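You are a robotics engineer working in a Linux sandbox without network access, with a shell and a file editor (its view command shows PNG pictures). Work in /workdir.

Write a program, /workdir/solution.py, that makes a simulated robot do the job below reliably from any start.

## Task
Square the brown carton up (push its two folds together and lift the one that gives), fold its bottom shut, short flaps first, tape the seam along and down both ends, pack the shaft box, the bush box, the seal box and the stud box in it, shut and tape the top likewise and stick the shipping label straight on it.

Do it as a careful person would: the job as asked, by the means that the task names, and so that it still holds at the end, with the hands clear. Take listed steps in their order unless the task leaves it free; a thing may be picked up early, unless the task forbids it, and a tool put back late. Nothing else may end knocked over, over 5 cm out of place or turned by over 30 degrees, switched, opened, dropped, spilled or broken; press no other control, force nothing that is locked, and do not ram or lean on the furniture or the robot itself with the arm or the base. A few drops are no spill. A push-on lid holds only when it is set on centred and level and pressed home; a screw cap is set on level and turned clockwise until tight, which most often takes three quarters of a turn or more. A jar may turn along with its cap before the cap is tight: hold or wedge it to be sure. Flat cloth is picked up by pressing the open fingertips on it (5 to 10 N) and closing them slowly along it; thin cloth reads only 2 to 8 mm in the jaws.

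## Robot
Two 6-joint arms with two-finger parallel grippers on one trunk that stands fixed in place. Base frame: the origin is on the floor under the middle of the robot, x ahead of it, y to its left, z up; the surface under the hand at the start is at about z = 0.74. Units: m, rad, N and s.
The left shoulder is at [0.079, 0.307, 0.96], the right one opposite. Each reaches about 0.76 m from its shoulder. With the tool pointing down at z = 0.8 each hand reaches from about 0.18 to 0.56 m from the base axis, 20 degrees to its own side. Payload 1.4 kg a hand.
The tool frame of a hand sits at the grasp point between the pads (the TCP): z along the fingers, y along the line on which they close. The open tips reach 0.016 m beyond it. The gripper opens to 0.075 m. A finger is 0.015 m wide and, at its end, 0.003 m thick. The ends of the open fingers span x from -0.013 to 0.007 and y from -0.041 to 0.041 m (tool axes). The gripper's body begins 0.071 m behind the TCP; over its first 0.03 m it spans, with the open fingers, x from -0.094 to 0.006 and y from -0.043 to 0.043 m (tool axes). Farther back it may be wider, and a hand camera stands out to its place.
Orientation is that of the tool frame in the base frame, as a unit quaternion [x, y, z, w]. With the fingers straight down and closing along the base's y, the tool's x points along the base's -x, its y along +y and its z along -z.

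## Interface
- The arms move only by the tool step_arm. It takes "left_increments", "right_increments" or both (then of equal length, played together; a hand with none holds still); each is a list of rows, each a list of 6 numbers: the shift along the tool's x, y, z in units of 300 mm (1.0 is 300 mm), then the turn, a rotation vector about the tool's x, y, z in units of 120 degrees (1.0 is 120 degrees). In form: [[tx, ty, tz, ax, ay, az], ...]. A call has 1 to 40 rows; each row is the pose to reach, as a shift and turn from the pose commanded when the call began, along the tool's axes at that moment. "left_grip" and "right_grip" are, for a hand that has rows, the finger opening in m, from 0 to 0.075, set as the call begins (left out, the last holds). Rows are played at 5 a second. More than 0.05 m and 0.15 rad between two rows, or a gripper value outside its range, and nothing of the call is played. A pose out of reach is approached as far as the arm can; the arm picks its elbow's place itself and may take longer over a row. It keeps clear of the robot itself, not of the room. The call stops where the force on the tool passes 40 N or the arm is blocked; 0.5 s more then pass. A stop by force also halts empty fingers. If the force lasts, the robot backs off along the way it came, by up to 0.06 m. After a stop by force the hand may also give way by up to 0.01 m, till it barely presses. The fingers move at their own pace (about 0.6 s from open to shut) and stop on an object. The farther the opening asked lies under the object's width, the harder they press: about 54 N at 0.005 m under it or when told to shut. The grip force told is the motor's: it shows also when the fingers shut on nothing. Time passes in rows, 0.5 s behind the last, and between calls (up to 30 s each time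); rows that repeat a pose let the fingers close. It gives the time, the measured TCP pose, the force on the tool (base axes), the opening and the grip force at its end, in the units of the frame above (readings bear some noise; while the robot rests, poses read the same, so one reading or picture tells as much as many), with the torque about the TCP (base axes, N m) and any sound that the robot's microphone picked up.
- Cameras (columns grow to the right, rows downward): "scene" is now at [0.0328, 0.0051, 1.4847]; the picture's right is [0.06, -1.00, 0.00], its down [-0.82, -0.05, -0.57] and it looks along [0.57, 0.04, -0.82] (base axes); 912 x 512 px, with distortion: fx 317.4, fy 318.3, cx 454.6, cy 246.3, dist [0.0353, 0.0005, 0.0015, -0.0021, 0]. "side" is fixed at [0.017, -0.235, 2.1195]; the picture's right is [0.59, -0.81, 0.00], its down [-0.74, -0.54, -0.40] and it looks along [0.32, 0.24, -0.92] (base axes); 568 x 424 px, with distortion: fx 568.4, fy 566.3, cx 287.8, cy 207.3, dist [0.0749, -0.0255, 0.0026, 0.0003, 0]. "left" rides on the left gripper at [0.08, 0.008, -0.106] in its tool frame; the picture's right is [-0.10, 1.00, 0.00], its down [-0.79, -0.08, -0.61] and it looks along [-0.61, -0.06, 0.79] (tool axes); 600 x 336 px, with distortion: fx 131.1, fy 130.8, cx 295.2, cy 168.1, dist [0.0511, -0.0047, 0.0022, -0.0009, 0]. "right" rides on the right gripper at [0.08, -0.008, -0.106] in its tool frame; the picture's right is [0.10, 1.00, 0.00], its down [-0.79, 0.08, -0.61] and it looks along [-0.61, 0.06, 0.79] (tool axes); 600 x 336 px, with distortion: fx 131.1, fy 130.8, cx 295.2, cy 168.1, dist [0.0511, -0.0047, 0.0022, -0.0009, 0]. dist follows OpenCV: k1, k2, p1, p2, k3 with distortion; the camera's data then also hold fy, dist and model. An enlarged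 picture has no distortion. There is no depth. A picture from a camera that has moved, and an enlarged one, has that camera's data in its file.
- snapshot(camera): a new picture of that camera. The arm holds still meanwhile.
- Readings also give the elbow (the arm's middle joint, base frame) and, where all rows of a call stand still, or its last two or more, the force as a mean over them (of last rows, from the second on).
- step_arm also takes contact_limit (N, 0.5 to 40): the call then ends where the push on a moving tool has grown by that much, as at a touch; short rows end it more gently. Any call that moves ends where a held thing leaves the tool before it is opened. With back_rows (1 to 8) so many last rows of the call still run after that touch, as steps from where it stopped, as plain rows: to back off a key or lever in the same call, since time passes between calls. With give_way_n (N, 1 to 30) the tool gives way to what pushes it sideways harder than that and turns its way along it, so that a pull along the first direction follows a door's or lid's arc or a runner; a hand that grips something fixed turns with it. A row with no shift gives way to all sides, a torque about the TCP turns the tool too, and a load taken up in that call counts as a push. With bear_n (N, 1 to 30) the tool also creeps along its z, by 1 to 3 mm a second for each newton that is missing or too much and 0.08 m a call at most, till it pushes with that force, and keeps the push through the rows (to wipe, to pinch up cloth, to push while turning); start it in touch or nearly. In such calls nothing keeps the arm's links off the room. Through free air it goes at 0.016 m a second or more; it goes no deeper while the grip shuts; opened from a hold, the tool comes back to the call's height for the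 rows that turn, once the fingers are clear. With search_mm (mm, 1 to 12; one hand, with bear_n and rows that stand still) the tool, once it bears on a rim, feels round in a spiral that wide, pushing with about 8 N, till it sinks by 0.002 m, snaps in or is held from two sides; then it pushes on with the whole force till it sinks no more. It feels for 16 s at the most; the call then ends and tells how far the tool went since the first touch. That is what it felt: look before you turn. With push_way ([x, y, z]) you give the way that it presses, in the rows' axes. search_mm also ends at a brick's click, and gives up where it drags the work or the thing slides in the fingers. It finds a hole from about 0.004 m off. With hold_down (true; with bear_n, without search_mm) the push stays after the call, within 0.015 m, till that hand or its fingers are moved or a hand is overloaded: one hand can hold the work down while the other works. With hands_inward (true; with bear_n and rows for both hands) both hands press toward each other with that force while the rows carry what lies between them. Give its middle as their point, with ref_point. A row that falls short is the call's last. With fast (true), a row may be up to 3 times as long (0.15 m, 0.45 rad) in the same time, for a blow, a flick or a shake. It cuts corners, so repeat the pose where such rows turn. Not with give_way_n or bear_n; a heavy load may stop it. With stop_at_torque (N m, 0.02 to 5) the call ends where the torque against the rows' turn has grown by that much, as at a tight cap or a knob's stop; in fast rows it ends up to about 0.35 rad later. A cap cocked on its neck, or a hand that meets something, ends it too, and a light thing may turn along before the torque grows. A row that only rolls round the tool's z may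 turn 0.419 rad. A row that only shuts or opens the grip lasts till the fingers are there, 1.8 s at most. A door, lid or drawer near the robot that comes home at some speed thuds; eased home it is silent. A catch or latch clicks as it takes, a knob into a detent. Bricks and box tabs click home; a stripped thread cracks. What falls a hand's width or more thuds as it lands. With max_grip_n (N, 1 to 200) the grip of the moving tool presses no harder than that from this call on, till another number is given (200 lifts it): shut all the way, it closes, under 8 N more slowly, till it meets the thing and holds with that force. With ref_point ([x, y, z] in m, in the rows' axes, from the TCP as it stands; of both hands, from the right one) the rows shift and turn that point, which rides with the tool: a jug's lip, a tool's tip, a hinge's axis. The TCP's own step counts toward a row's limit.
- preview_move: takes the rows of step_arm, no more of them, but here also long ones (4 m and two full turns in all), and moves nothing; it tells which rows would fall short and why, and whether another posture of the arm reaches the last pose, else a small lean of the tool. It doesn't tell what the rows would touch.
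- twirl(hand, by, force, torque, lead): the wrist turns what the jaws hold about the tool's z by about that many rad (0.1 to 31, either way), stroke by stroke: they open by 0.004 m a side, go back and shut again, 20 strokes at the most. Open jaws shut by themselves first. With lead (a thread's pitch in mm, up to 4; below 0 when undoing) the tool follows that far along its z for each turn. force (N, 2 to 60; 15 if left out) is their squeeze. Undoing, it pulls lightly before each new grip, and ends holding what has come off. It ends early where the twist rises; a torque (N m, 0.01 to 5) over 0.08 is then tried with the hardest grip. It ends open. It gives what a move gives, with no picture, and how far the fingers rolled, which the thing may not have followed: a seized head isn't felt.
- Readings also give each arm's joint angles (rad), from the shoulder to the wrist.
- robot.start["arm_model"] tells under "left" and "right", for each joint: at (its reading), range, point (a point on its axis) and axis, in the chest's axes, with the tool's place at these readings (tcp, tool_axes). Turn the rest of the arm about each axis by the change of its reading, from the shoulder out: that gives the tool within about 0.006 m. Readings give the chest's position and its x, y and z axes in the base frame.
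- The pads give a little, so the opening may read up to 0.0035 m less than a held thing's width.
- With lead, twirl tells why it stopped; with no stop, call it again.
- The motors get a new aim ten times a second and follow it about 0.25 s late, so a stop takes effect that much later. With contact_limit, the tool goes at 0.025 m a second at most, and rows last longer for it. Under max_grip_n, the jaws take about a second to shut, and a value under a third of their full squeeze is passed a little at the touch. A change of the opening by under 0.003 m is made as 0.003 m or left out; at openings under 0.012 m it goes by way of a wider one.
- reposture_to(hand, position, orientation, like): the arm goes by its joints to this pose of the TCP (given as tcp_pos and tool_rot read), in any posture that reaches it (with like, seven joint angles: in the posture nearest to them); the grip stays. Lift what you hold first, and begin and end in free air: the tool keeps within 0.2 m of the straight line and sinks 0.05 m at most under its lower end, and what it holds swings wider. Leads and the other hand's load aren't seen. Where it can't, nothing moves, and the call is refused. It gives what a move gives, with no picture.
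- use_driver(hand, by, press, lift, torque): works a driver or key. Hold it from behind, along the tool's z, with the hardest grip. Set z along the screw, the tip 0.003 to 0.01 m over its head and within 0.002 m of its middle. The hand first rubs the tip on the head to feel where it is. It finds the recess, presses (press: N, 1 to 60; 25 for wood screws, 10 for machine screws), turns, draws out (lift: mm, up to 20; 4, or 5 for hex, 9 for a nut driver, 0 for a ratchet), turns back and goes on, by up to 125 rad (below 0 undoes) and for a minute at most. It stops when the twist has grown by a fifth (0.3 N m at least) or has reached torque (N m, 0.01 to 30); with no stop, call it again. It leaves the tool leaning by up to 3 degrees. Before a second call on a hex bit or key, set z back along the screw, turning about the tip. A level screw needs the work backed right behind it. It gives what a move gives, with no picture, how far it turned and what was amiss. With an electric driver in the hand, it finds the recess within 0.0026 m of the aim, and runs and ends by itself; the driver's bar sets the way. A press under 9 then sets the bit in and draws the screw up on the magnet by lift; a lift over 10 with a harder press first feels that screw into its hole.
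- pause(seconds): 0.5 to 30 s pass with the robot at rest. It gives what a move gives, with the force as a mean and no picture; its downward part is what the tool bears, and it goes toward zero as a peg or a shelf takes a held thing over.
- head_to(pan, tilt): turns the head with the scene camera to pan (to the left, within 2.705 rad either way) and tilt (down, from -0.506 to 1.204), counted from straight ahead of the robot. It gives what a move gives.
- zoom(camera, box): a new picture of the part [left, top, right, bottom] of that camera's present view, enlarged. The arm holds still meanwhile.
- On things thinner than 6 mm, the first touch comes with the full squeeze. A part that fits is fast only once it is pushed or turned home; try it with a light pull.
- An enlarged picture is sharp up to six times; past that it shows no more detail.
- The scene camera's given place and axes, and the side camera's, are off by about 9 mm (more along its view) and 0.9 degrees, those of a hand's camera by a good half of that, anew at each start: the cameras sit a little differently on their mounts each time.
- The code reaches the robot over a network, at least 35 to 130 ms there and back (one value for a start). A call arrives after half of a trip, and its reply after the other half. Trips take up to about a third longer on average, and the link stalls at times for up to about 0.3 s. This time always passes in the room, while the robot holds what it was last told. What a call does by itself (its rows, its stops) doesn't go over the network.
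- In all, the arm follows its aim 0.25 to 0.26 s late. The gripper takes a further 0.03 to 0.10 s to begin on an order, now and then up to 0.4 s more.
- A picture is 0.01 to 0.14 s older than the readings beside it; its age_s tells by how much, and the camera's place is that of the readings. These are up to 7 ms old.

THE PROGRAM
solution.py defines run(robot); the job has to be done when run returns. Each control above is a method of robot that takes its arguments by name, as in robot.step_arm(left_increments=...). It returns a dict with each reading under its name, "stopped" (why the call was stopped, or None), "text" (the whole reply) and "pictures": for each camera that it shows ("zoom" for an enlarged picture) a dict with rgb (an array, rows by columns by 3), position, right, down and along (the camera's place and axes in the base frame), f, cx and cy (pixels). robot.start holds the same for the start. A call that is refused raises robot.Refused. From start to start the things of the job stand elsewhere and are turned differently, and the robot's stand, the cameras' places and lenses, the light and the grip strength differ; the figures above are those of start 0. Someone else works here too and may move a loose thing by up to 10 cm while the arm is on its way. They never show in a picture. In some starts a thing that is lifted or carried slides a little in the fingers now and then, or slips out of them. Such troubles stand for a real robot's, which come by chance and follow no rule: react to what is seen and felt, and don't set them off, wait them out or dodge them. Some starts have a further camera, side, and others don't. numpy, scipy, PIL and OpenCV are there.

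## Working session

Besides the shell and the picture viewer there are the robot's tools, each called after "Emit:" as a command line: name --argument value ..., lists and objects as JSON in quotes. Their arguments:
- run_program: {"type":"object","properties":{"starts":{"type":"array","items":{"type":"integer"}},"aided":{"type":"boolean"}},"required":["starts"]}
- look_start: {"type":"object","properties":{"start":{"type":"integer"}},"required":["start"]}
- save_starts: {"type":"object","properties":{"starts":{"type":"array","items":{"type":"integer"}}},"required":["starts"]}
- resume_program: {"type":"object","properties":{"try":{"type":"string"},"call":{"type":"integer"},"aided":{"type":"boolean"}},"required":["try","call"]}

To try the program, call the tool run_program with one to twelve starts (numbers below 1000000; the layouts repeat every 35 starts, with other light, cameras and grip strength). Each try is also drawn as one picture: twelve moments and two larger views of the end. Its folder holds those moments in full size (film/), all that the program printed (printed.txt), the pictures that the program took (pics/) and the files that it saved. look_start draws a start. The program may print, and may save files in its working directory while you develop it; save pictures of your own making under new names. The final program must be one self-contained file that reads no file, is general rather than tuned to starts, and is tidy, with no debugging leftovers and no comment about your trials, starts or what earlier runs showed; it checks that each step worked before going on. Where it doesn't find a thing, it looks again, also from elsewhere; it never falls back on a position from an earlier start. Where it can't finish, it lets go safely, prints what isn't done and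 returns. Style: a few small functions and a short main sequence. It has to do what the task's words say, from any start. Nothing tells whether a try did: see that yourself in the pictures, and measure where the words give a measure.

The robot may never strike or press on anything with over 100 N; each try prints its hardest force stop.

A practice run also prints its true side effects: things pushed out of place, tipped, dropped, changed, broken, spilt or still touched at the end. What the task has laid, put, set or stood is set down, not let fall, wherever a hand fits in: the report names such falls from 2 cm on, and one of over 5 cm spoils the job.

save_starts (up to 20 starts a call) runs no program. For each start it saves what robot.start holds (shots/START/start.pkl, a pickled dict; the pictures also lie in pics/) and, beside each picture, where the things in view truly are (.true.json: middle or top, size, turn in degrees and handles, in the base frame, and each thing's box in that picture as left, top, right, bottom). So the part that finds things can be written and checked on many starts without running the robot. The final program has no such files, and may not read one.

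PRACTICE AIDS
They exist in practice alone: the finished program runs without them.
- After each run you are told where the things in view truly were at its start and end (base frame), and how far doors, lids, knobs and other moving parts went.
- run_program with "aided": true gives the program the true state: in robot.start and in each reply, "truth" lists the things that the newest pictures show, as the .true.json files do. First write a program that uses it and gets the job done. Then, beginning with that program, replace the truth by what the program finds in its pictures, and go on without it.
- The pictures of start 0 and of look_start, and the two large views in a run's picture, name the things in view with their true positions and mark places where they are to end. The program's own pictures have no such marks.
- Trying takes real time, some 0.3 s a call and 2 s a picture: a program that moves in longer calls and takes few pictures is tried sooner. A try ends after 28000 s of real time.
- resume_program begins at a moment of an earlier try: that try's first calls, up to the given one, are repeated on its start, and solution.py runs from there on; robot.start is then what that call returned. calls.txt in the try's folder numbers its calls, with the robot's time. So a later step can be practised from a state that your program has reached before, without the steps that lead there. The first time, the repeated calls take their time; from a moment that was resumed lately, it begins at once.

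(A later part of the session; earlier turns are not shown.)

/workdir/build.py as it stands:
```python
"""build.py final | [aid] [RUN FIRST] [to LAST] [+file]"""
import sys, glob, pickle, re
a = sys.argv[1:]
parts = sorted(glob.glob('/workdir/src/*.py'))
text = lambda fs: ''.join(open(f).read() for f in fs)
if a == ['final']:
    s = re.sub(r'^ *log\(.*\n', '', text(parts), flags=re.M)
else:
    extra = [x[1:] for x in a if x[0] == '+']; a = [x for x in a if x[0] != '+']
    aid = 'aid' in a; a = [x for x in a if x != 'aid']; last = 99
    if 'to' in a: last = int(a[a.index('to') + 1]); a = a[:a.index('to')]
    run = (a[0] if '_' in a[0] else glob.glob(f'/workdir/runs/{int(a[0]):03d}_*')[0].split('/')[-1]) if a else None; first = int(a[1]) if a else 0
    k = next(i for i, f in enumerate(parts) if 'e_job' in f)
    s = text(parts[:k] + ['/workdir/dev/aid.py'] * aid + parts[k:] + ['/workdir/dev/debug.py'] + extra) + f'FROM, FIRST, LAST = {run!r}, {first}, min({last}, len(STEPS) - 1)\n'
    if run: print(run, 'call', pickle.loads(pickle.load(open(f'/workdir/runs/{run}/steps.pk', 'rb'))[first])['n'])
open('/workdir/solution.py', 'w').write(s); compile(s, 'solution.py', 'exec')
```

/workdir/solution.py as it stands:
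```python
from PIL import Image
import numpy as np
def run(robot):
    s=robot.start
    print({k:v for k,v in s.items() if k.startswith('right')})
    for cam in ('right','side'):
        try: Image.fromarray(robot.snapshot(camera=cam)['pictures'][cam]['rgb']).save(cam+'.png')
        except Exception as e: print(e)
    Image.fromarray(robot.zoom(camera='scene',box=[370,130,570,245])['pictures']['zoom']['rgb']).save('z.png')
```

```bash
cd /workdir && wc -l src/*.py dev/*.py build.py && cat src/a_kin.py
```

```text
   276 src/a_kin.py
   165 src/b_rig.py
    48 src/c_things.py
    72 src/d_see.py
  1000 src/e_job.py
   129 dev/aid.py
    16 dev/cases.py
    21 dev/col.py
    37 dev/debug.py
   117 dev/dry.py
   146 dev/dv.py
     6 dev/ed.py
    86 dev/ex.py
    69 dev/kin.py
    13 dev/lib.py
    31 dev/ov.py
    30 dev/plan.py
    18 dev/tops.py
    12 dev/x_crack.py
    14 dev/x_data.py
    12 dev/x_fetch.py
    22 dev/x_fric.py
     5 dev/x_label.py
    13 dev/x_probe.py
    10 dev/x_t.py
    16 build.py
  2384 total
"""Squares a flat carton, tapes its bottom, packs four boxes, tapes its top and labels it."""
import re

import cv2
import numpy as np
from scipy import ndimage
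from scipy.optimize import least_squares
from scipy.spatial.transform import Rotation

# ---------------------------------------------------------------- geometry

X, Y, Z = np.eye(3)
TABLE = 0.74
HANDS = ('left', 'right')
SIGN = {'left': 1, 'right': -1}


class Trouble(Exception):
    """A step did not work."""


def unit(v):
    return np.asarray(v, float) / np.linalg.norm(v)


def turn(axis, degrees):
    return Rotation.from_rotvec(np.radians(degrees) * unit(axis)).as_matrix()


def pose(p=(0, 0, 0), R=np.eye(3)):
    T = np.eye(4)
    T[:3, :3], T[:3, 3] = R, p
    return T


def flat(x, y, yaw, z=TABLE):
    return pose([x, y, z], turn(Z, yaw))


def yaw_of(T):
    return np.degrees(np.arctan2(T[1, 0], T[0, 0]))


def wrap(degrees, period=360):
    return (degrees + period / 2) % period - period / 2


def put(T, points):
    return np.asarray(points, float) @ T[:3, :3].T + T[:3, 3]


def moved(T, shift):
    return pose(T[:3, 3] + shift, T[:3, :3])


def backed(T, distance):
    return moved(T, -distance * T[:3, 2])


def axes(z, x):
    z = unit(z)
    x = unit(x - np.dot(x, z) * z)
    return np.column_stack([x, np.cross(z, x), z])


def aim(azimuth, lean=0, side=0, roll=0):
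    """Tool pointing down, then leant toward the azimuth, with the camera on the other side, and toward its left."""
    return turn(Z, azimuth) @ turn(X, side) @ turn(Y, -lean) @ axes(-Z, -X) @ turn(Z, roll)


def tip(p, R):
    """Tool pose with the fingertips at p."""
    return pose(np.asarray(p, float) - 0.016 * R[:, 2], R)


def tip_of(T):
    return put(T, 0.016 * Z)


def gap(A, B):
    return np.linalg.norm(A[:3, 3] - B[:3, 3]), Rotation.from_matrix(A[:3, :3].T @ B[:3, :3]).magnitude()


def between(A, B, s):
    step = Rotation.from_matrix(A[:3, :3].T @ B[:3, :3]).as_rotvec()
    return pose(A[:3, 3] + s * (B[:3, 3] - A[:3, 3]), A[:3, :3] @ Rotation.from_rotvec(s * step).as_matrix())


# ---------------------------------------------------------------- the arms

LOW = np.array([-1.9, -1.536, 0.44, -1.536, -1.536, -2.059])
HIGH = np.array([1.9, 2.059, 3.054, 1.536, 1.536, 2.059])
STIFFNESS = np.array([80., 80, 80, 10, 10, 10])
UPPER, FORE, CRANK, WRIST, PALM = 0.264, 0.2522, 0.2402, 0.0739, np.array([0.044, 0, 0.1664])


def shoulder(hand):
    return np.array([0.06, 0.3 * SIGN[hand], 0.96])


def joints(hand, T):
    """Joint angles for a tool pose; out of reach, those of the stretched arm."""
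    p = put(T, -PALM) - shoulder(hand)
    yaw = np.arctan2(p[1], p[0])
    x, _, z = (turn(Z, -np.degrees(yaw)) @ T[:3, :3]).T
    pitch = (np.arctan2(z[0], z[2]) + 0.5) % (2 * np.pi) - 0.5
    r, h = np.hypot(p[0], p[1]) - 0.02 - WRIST * np.sin(pitch), p[2] - WRIST * np.cos(pitch)
    c = np.clip((r * r + h * h - UPPER ** 2 - FORE ** 2) / (2 * UPPER * FORE), -1, 1)
    lift = np.arctan2(r, h) - np.arctan2(FORE * np.sqrt(1 - c * c), UPPER + FORE * c)
    elbow = np.arccos(c) + CRANK
    x0 = np.array([np.cos(pitch), 0, -np.sin(pitch)])
    roll = np.arctan2(np.cross(x0, x) @ z, x0 @ x)
    return np.array([yaw, lift, elbow, pitch - lift - elbow, np.arcsin(np.clip(z[1], -1, 1)), roll])


def margin(hand, poses):
    """Least distance of the joints from their limits over these poses."""
    q = np.array([joints(hand, T) for T in np.reshape(poses, (-1, 4, 4))])
    return min((q - LOW).min(), (HIGH - q).min())


def chain(hand, q):
    """Shoulder, elbow, both wrist points and the wrist's motor, and the tool pose, for rows of joint angles."""
    yaw, lift, elbow, pitch, swing, roll = np.atleast_2d(q).T
    out = np.column_stack([np.cos(yaw), np.sin(yaw), 0 * yaw])
    points = [shoulder(hand) + 0.02 * out]
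    for length, a in ((UPPER, lift), (FORE, lift + elbow - CRANK), (WRIST, lift + elbow + pitch),
                      (0.056, lift + elbow + pitch - np.pi / 2)):
        points.append(points[-1] + length * (np.sin(a)[:, None] * out + np.cos(a)[:, None] * Z))
    R = (Rotation.from_euler('ZYX', np.column_stack([yaw, lift + elbow + pitch, -swing]))
         * Rotation.from_rotvec(roll[:, None] * Z)).as_matrix()
    T = np.tile(np.eye(4), (len(yaw), 1, 1))
    T[:, :3, :3], T[:, :3, 3] = R, points[3] + R @ PALM
    return np.stack(points, 1), T


def tool(hand, q):
    return chain(hand, q)[1][0]


def within(hand, T):
    """The pose T or, where a joint would pass its limit, the nearest one that has the fingertips in the same place."""
    def miss(q):
        S = tool(hand, q)
        return np.r_[30 * (tip_of(S) - tip_of(T)), Rotation.from_matrix(S[:3, :3].T @ T[:3, :3]).as_rotvec()]

    if margin(hand, T) > 0.015:
        return T
    return tool(hand, least_squares(miss, np.clip(joints(hand, T), LOW + 0.03, HIGH - 0.03), bounds=(LOW + 0.02, HIGH - 0.02), max_nfev=20).x)


def jacobian(hand, q, point):
    T = chain(hand, np.vstack([q, q + 1e-5 * np.eye(6)]))[1]
    places = (T @ np.linalg.inv(T[0]) @ np.r_[point, 1])[:, :3]
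    return (places[1:] - places[0]).T / 1e-5


def lead_for(hand, T, force, point=None):
    """How far the commands of the soft joints must lead for the hand to push with this force."""
    return jacobian(hand, joints(hand, T), tip_of(T) if point is None else point).T @ force / STIFFNESS


def force_of(hand, T, lead, point=None):
    weight = np.array([1, 1, 1, 3, 3, 3.])
    J = jacobian(hand, joints(hand, T), tip_of(T) if point is None else point)
    return np.linalg.lstsq(J.T * weight[:, None], STIFFNESS * lead * weight, rcond=None)[0]


def leading(hand, T, lead):
    """The command that is ahead of T by this lead, but not so far that the arm counts as blocked."""
    q = joints(hand, T)
    return tool(hand, np.clip(q + lead * min(1, 0.115 / (gap(tool(hand, q + lead), T)[0] + 1e-9)), LOW + 0.02, HIGH - 0.02))


def pushing(hand, T, force):
    """The command under which the hand stands at T and pushes with this force."""
    T = within(hand, T)
    return leading(hand, T, lead_for(hand, T, force))


# ---------------------------------------------------------------- keeping clear

def rod(a, b, radius, count):
    """Balls (x, y, z, radius) in a row."""
    return np.c_[np.linspace(a, b, count), np.full(count, radius)]


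def hand_balls(opening):
    balls = [rod([x, -0.027, -0.084], [x, 0.027, -0.084], 0.017, 3) for x in (-0.01, -0.044, -0.078)]
    balls += [rod([-0.044, 0, -0.12], [-0.044, 0, -0.15], 0.032, 2), rod([0.01, 0, -0.128], [0.06, 0, -0.125], 0.009, 4),
              rod([0.09, 0, -0.123], [0.09, 0, -0.123], 0.02, 1)]
    for side in (1, -1):
        near, far = side * (opening / 2 + 0.002), side * (opening / 2 + 0.011)
        balls += [rod([0, near, 0.011], [-0.002, far, -0.06], 0.005, 6),
                  rod([-0.004, near, 0.011], [-0.079, far, -0.063], 0.005, 7)]
    return np.vstack(balls)


def arm_balls(hand, q, riding):
    """Balls of the arm and of all that rides with its tool, for rows of joint angles."""
    points, T = chain(hand, q)
    parts = []
    for link, radius, shares in ((0, 0.045, (0.4, 0.6, 0.8, 1)), (1, 0.04, (0.15, 0.3, 0.45, 0.6, 0.75, 0.9)), (2, 0.038, (0, 0.5, 1)),
                                 (3, 0.033, (1,))):
        for s in shares:
            parts.append(np.c_[points[:, link] + s * (points[:, link + 1] - points[:, link]), np.full(len(T), radius)])
    carried = np.einsum('nij,bj->nbi', T[:, :3, :3], riding[:, :3]) + T[:, None, :3, 3]
    radii = np.broadcast_to(riding[:, 3:], carried.shape[:2] + (1,))
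    return np.concatenate([np.stack(parts, 1), np.concatenate([carried, radii], 2)], 1)


def block(T, low, high):
    """An obstacle that spans from low to high in the frame T."""
    return T @ pose(np.add(low, high) / 2), np.subtract(high, low) / 2


def clearance(balls, blocks, others=None):
    """Least free distance of each row of balls."""
    least = np.full(len(balls), 1.0)
    for T, half in blocks:
        d = np.abs((balls[..., :3] - T[:3, 3]) @ T[:3, :3]) - half
        d = np.linalg.norm(np.maximum(d, 0), axis=-1) + np.minimum(d.max(-1), 0) - balls[..., 3]
        least = np.minimum(least, d.min(1))
    if others is not None:
        a, b = balls[..., :3], others[:, :3]
        d = np.sqrt(np.abs((a * a).sum(-1)[..., None] + (b * b).sum(-1) - 2 * a @ b.T))
        least = np.minimum(least, (d - balls[..., 3:] - others[:, 3]).min((1, 2)))
    return least


BODY = [block(pose(), [-0.07, -0.41, 0.8], [0.16, 0.41, 0.89]), block(pose(), [-0.07, -0.04, 0.8], [0.01, 0.04, 1.5])]
LEVER = np.array([0.45, 0.45, 0.35, 0.25, 0.2, 0.12])


def route(start, goal, clear):
    """Joint angles to pass from start to goal; clear tells the free distance for rows of them."""
    ends = np.array([start, goal])
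    at_ends, room = clear(ends) - 0.002, 0.03

    def length(a, b):
        return np.linalg.norm((a - b) * LEVER, axis=-1)

    def free(a, b):
        q = np.linspace(a, b, int(length(a, b) / 0.012) + 2)
        return (clear(q) >= np.minimum(room, (at_ends + 0.1 * length(q[:, None], ends)).min(1))).all()

    if free(start, goal):
        return [goal]
    chance = np.random.default_rng(0)
    trees = [[[start]], [[goal]]]
    for n in range(4000):
        room = 0.03 - 0.006 * (n // 900)
        mine, other = trees[n % 2], trees[1 - n % 2]
        spread = chance.choice([0.03, 0.07, 0.15])
        q = np.clip(chance.choice(ends + np.outer([1, -1], goal - start) * chance.random() ** 2 / 2)
                    + chance.normal(0, spread, 6) / LEVER / 1.5, LOW + 0.08, HIGH - 0.08)
        branch = min(mine, key=lambda b: length(b[-1], q))
        if not free(branch[-1], q):
            continue
        mine.append(branch + [q])
        facing = min(other, key=lambda b: length(b[-1], q))
        if free(q, facing[-1]):
            return shortened((mine[-1] + facing[::-1])[::1 - 2 * (n % 2)], free)[1:]
    log('no way', start, goal, at_ends)
    raise Trouble('the arm found no free way')


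def shortened(path, free):
    for _ in range(3):
        path = [path[0]] + [q for a, b in zip(path, path[1:]) for q in np.linspace(a, b, 4)[1:]]
        kept, i = [path[0]], 0
        while i < len(path) - 1:
            i = next((k for k in range(len(path) - 1, i + 1, -1) if free(path[i], path[k])), i + 1)
            kept.append(path[i])
        path = kept[::-1]
    return path[::-1]
```

```bash
cd /workdir && cat src/b_rig.py src/c_things.py src/d_see.py
```

```text
# ---------------------------------------------------------------- moving

NOTHING = np.zeros((0, 4))


def increments(steps):
    return np.c_[steps[:, :3, 3] / 0.3, Rotation.from_matrix(steps[:, :3, :3]).as_rotvec() / np.radians(120)].tolist()


class Rig:
    """The robot, with what it was last told and what is known of the room."""

    def __init__(self, robot):
        self.robot, self.now = robot, dict(robot.start)
        self.told = {hand: self.at(hand) for hand in HANDS}
        self.lead = {hand: np.zeros(6) for hand in HANDS}
        self.load = {hand: NOTHING for hand in HANDS}
        self.blocks, self.places, self.heard = {}, {}, ''
        self.mount, self.adrift = np.eye(4), set(HANDS)

    def call(self, name, **arguments):
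        reply = getattr(self.robot, name)(**arguments)
        self.now.update(reply)
        self.heard += str(reply.get('heard') or '')
        return reply

    def at(self, hand):
        return pose(self.now[hand + '_tcp_pos'], Rotation.from_quat(self.now[hand + '_tool_rot']).as_matrix())

    def opening(self, hand):
        return self.now[hand + '_opening']

    def force(self, hand, point=None):
        """The hand's push, reckoned from how far it lags behind its command."""
        return force_of(hand, self.at(hand), joints(hand, self.told[hand]) - joints(hand, self.at(hand)), point)

    def play(self, rows, grip=None, **options):
        """Runs the hands through their rows of poses; False if they were stopped."""
        count = max(map(len, rows.values()))
        for first in range(0, count, 40):
            arguments = dict(options)
            for hand, poses in rows.items():
                poses = (poses + poses[-1:] * count)[first:min(count, first + 40)]
                arguments[hand + '_increments'] = increments(np.linalg.inv(self.told[hand]) @ np.array(poses))
                if first == 0 and hand in (grip or {}):
                    arguments[hand + '_grip'] = float(grip[hand])
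                self.told[hand] = poses[-1]
            reply = self.call('step_arm', **arguments)
            if reply['stopped'] or any('out of reach' in key for key in reply):
                self.told.update({hand: self.at(hand) for hand in rows})
                self.adrift = set(HANDS)
                row = re.search(r'row (\d+)', reply['stopped'] or '')
                self.rest = {hand: (poses + poses[-1:] * count)[first + int(row[1]) - 1 if row else count - 1:count] for hand, poses in rows.items()}
                return False
        return True

    def insist(self, goals, step):
        """A move that goes on where a stop has cut it short, as card that slips along the fingers does."""
        return self.move(goals, step) or any(self.move(self.rest, 1.5 * step) for _ in range(3))

    def move(self, goals, step=0.025, grip=None, wait=0, **options):
        """Straight moves through the poses that goals gives for each hand, the hands in step."""
        goals = {hand: [self.told[hand]] + [within(hand, T) for T in np.reshape(poses, (-1, 4, 4))] for hand, poses in goals.items()}
        rows = {hand: [] for hand in goals}
        for legs in zip(*(zip(poses, poses[1:]) for poses in goals.values())):
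            count = int(max(max(d / step, a / min(0.12, 6 * step)) for d, a in (gap(*leg) for leg in legs))) + 1
            for hand, leg in zip(goals, legs):
                rows[hand] += [between(*leg, (i + 1) / count) for i in range(count)]
        return self.play({hand: poses + poses[-1:] * wait for hand, poses in rows.items()}, grip, **options)

    def shift(self, step=0.02, **shifts):
        """Moves hands from where they truly are, which ends any push."""
        for hand in shifts:
            self.lead[hand] = np.zeros(6)
        self.move({hand: [self.at(hand), moved(self.at(hand), shift)] for hand, shift in shifts.items()}, step)

    def grip(self, hand, opening, force=200):
        self.play({hand: [self.told[hand]] * (3 if force == 200 else 7)}, {hand: opening}, max_grip_n=force)
        return self.opening(hand)

    def level(self, hand, T):
        """The pose T at the height of what the hand bears on."""
        return moved(T, np.clip(tip_of(self.at(hand))[2] - tip_of(T)[2], -0.02, 0.02) * Z)

    def track(self, goals, cap=8, tries=1, step=0.02, grip=None, push=None):
        """Goes through the poses with the commands leading by the push and by the arms' lag, up to cap newtons more."""
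        for poses in zip(*(np.reshape(poses, (-1, 4, 4)) for poses in goals.values())):
            aims = {hand: within(hand, T) for hand, T in zip(goals, poses)}
            for _ in range(tries):
                self.move({hand: leading(hand, T, self.lead[hand] + lead_for(hand, T, (push or {}).get(hand, 0 * Z))) for hand, T in aims.items()}, step, grip)
                for hand, T in aims.items():
                    lead = self.lead[hand] + joints(hand, T) - joints(hand, self.at(hand))
                    self.lead[hand] = lead * min(1, cap / (np.linalg.norm(force_of(hand, T, lead)) + 1e-9))
                if max(gap(self.at(hand), T)[0] for hand, T in aims.items()) < 0.003:
                    break

    def riding(self, hand, opening=None):
        return np.vstack([hand_balls(self.opening(hand) if opening is None else opening), self.load[hand]])

    def obstacles(self, ignore=()):
        return BODY + [b for name, blocks in self.blocks.items() if name not in ignore for b in blocks]

    def rate(self, hand, poses, ignore=(), opening=0.0, load=NOTHING):
        """Least room to spare over these poses, in m; a tenth of a radian in a joint counts as 0.01."""
        q = np.array([joints(hand, T) for T in np.reshape(poses, (-1, 4, 4))])
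        spare = 0.1 * min((q - LOW).min(), (HIGH - q).min())
        if spare < -0.012:
            return spare
        riding = np.vstack([hand_balls(opening), load])
        return min(spare, clearance(arm_balls(hand, q, riding), self.obstacles(ignore)).min())

    def anchor(self, hand):
        """Tells the hand where it is, since its command is not known exactly after a stop."""
        T = self.at(hand)
        try:
            self.call('reposture_to', hand=hand, position=T[:3, 3].tolist(), orientation=Rotation.from_matrix(T[:3, :3]).as_quat().tolist(),
                      like=list(self.now[hand + '_joint angles']))
        except self.robot.Refused as refusal:
            log('refused', refusal)
            return
        self.told[hand] = T
        self.adrift.discard(hand)

    def allows(self, hand, T):
        """Whether the robot itself lets the hand come to this pose from ahead and above."""
        steps = np.linalg.inv(self.told[hand]) @ np.array([moved(T, [0.1, 0, 0.1]), moved(T, [0.04, 0, 0.04]), T])
        return "robot's body" not in self.robot.preview_move(**{hand + '_increments': increments(steps)})['text']

    def travel(self, hand, goal, opening=None, step=0.04):
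        """Goes round everything to the goal."""
        if gap(within(hand, goal), goal)[1] > 0.35:
            raise Trouble('a place is out of reach')
        goal, other = within(hand, goal), HANDS[hand == 'left']
        others = arm_balls(other, joints(other, self.at(other)), self.riding(other))[0]
        riding, self.lead[hand] = np.vstack([self.riding(hand), self.riding(hand, opening)]), np.zeros(6)
        for extra in (0, 0.02, 0.04):
            if hand in self.adrift:
                self.anchor(hand)
            blocks = self.obstacles() + [(T, half + extra) for T, half in BODY]
            q, rows = joints(hand, self.told[hand]), []
            for via in route(q, joints(hand, goal), lambda q: clearance(arm_balls(hand, q, riding), blocks, others)):
                probe = chain(hand, np.linspace(q, via, 21))[1]
                count = int(20 * max(max(d / step, a / 0.13) for d, a in map(gap, probe, probe[1:]))) + 1
                rows += list(chain(hand, np.linspace(q, via, count + 1)[1:])[1]) + [probe[-1]]
                q = via
            if self.play({hand: rows}, None if opening is None else {hand: opening}) or gap(self.at(hand), goal)[0] < 0.015:
                return
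        raise Trouble('an arm was stopped on its way')

    def retire(self, *hands):
        """Takes the hands out of the camera's way."""
        for hand in hands or HANDS:
            T = pose([0.2, 0.63 * SIGN[hand], 1.0], aim(55 * SIGN[hand], 8))
            if gap(self.at(hand), T)[0] > 0.03:
                self.travel(hand, T)


def best(options, score, least=0.002, what='room'):
    """The option with the highest score."""
    top, choice = max(((score(option), option) for option in options), key=lambda pair: pair[0], default=(-1, None))
    if top < least:
        raise Trouble(f'there is no {what}')
    return choice


# ---------------------------------------------------------------- the things

# The carton's frame lies on the table under the middle of its walls, x across it and y along its seam.
LENGTH, WIDTH, DEPTH, FLAP = 0.122, 0.087, 0.0505, 0.086   # half sizes of the walls, and a flap's length
CREASE = {'bottom': FLAP + 2 * DEPTH, 'top': 2 * DEPTH + 0.002}   # height of the long creases with that end up
BOXES = {'shaft box': (0.096, 0.052, 0.05), 'bush box': (0.072, 0.046, 0.034),
         'seal box': (0.056, 0.05, 0.026), 'stud box': (0.084, 0.032, 0.028)}
SHAPES = {name: [([-a / 2, -b / 2, 0], [a / 2, b / 2, c])] for name, (a, b, c) in BOXES.items()}
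SHAPES.update({
    'gun': [([-0.154, -0.03, 0.01], [-0.02, -0.004, 0.048]), ([-0.02, -0.05, 0], [0.096, 0.063, 0.058]),
            ([0.09, -0.064, 0], [0.154, -0.015, 0.058])],
    'feeder': [([-0.085, -0.062, 0], [0.062, 0.062, 0.077])],
    'flat': [([-0.137, -0.292, 0], [0.137, 0.122, 0.014])],
    'lying': [([-0.137, -0.125, 0], [0.137, 0.125, 0.178])]})
for end, height in CREASE.items():
    walls = ([-0.09, -0.125, 0], [0.09, 0.125, height + 0.003])
    SHAPES[end + ' shut'] = [walls]
    SHAPES[end + ' ajar'] = [(walls[0], [0.09, 0.125, height + 0.06])]
    SHAPES[end + ' open'] = [([-0.09, -0.125, 0], [0.09, 0.125, height + FLAP])]

# The gun's frame lies under its middle as it rests on its side, x from the handle toward the roller.
ROLLER, HANDLE = np.array([0.141, -0.05, 0.029]), np.array([-0.05, -0.0168, 0.025])
GUN_BALLS = np.vstack([rod([-0.14, -0.0168, 0.029], [-0.03, -0.0168, 0.029], 0.018, 6),
                       rod([0.141, -0.05, 0.013], [0.141, -0.05, 0.045], 0.0125, 3),
                       rod([0.08, -0.03, 0.013], [0.125, -0.04, 0.013], 0.012, 3)]
                      + [rod([0.04 + 0.033 * np.cos(a), 0.0075 + 0.033 * np.sin(a), 0.024],
                             [0.04 + 0.033 * np.cos(a), 0.0075 + 0.033 * np.sin(a), 0.035], 0.024, 2)
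                         for a in np.arange(8) * np.pi / 4])


def balls_of(name, T=np.eye(4)):
    """Balls that fill the gun or a box, whose frame is T."""
    if name == 'gun':
        balls = GUN_BALLS
    else:
        a, b, c = BOXES[name]
        balls = np.vstack([rod([0.012 - a / 2, y, z], [a / 2 - 0.012, y, z], 0.013, 4)
                           for y in (0.012 - b / 2, b / 2 - 0.012) for z in (0.013, c - 0.012)])
    return np.c_[put(T, balls[:, :3]), balls[:, 3]]


def note(rig, name, T, shape=None):
    """Keeps where a thing is, for the arms to go round it."""
    rig.places[name] = T
    rig.blocks[name] = [block(T, *corners) for corners in SHAPES[shape or name]]
    return T


# ---------------------------------------------------------------- seeing

class View:
    """A picture with its camera."""

    def __init__(self, picture, error=np.eye(4)):
        self.rgb = np.asarray(picture['rgb'])
        self.eye = pose(picture['position'], np.column_stack([picture[k] for k in ('right', 'down', 'along')])) @ error
        self.focus = np.array([picture['f'], picture.get('fy', picture['f'])])
        self.middle = np.array([picture['cx'], picture['cy']])
        self.lens = np.array(picture.get('dist', np.zeros(5)), float)

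    def pixels(self, points):
        d = (np.asarray(points, float) - self.eye[:3, 3]) @ self.eye[:3, :3]
        x, y = d[..., 0] / d[..., 2], d[..., 1] / d[..., 2]
        k1, k2, p1, p2, k3 = self.lens
        r = x * x + y * y
        s = 1 + r * (k1 + r * (k2 + r * k3))
        bent = np.stack([x * s + 2 * p1 * x * y + p2 * (r + 2 * x * x), y * s + p1 * (r + 2 * y * y) + 2 * p2 * x * y], -1)
        return self.middle + self.focus * bent

    def plan(self, z, step=0.002, corner=(0.1, -0.85), size=(0.95, 1.7)):
        """The picture laid on a level plane, and where each of its pixels lies."""
        xs, ys = (np.arange(c, c + s, step) for c, s in zip(corner, size))
        points = np.stack([*np.meshgrid(xs, ys, indexing='ij'), np.full((len(xs), len(ys)), z)], -1)
        uv = self.pixels(points).astype(np.float32)
        return cv2.remap(self.rgb, uv[..., 0], uv[..., 1], cv2.INTER_LINEAR), points[..., :2]


def look(rig, point=None, radius=None):
    """A new head picture, enlarged round the point if one is given."""
    if point is None:
        rig.wide = rig.call('snapshot', camera='scene')['pictures']['scene']
        return View(rig.wide, rig.mount)
    wide = View(rig.wide, rig.mount)
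    height, width = wide.rgb.shape[:2]
    half = min(height / 2, wide.focus[1] * radius / np.linalg.norm(point - wide.eye[:3, 3])) * np.array([width / height, 1])
    middle = np.clip(wide.pixels(point), half, [width, height] - half)
    box = [int(round(v)) for v in (*(middle - half), *(middle + half))]
    return View(rig.call('zoom', camera='scene', box=box)['pictures']['zoom'], rig.mount)


def colours(rgb):
    """Hue in degrees, saturation and brightness."""
    return np.moveaxis(cv2.cvtColor(cv2.GaussianBlur(rgb, (0, 0), 0.8).astype(np.float32) / 255, cv2.COLOR_RGB2HSV), -1, 0)


def patches(mask, least=1):
    """The connected parts of a mask, the largest first."""
    labels, _ = ndimage.label(mask)
    sizes = np.bincount(labels.ravel())
    return [labels == i for i in np.argsort(-sizes) if i and sizes[i] >= least]


def find_table(rig, view):
    """The table's edges and the leaflet that stands on it."""
    rgb, places = view.plan(TABLE, 0.004)
    hue, saturation, value = colours(rgb)
    wood = ndimage.binary_opening((abs(hue - 40) < 22) & (saturation > 0.25), iterations=2)
    top = places[patches(wood)[0]]
    near = np.percentile(top[:, 0], 0.3) + 0.012
    right, left = np.percentile(top[top[:, 0] < near + 0.4, 1], [0.2, 99.8])
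    rig.table = block(pose(), [near, right, -2], [near + 0.7, left, 0])
    rig.blocks['table'] = [block(pose(), [near - 0.02, right, 0.6], [1.2, left, TABLE])]
    pale = (saturation < 0.5 * np.median(saturation[wood])) & (value > np.median(value[wood])) & (places[..., 0] > near + 0.35)
    sheet = places[patches(ndimage.binary_opening(ndimage.binary_closing(pale, iterations=2), iterations=2))[0]]
    foot = np.percentile(sheet[:, 0], 1)
    right, left = np.percentile(sheet[sheet[:, 0] < foot + 0.06, 1], [1, 99])
    rig.blocks['leaflet'] = [block(pose([foot - 0.005, 0, TABLE], turn(Y, 12)), [0, right - 0.01, 0], [0.12, left + 0.01, 0.29])]
    log('table', near, rig.table[0][1, 3] + rig.table[1][1] * np.array([-1, 1]), 'leaflet', foot, right, left)
```

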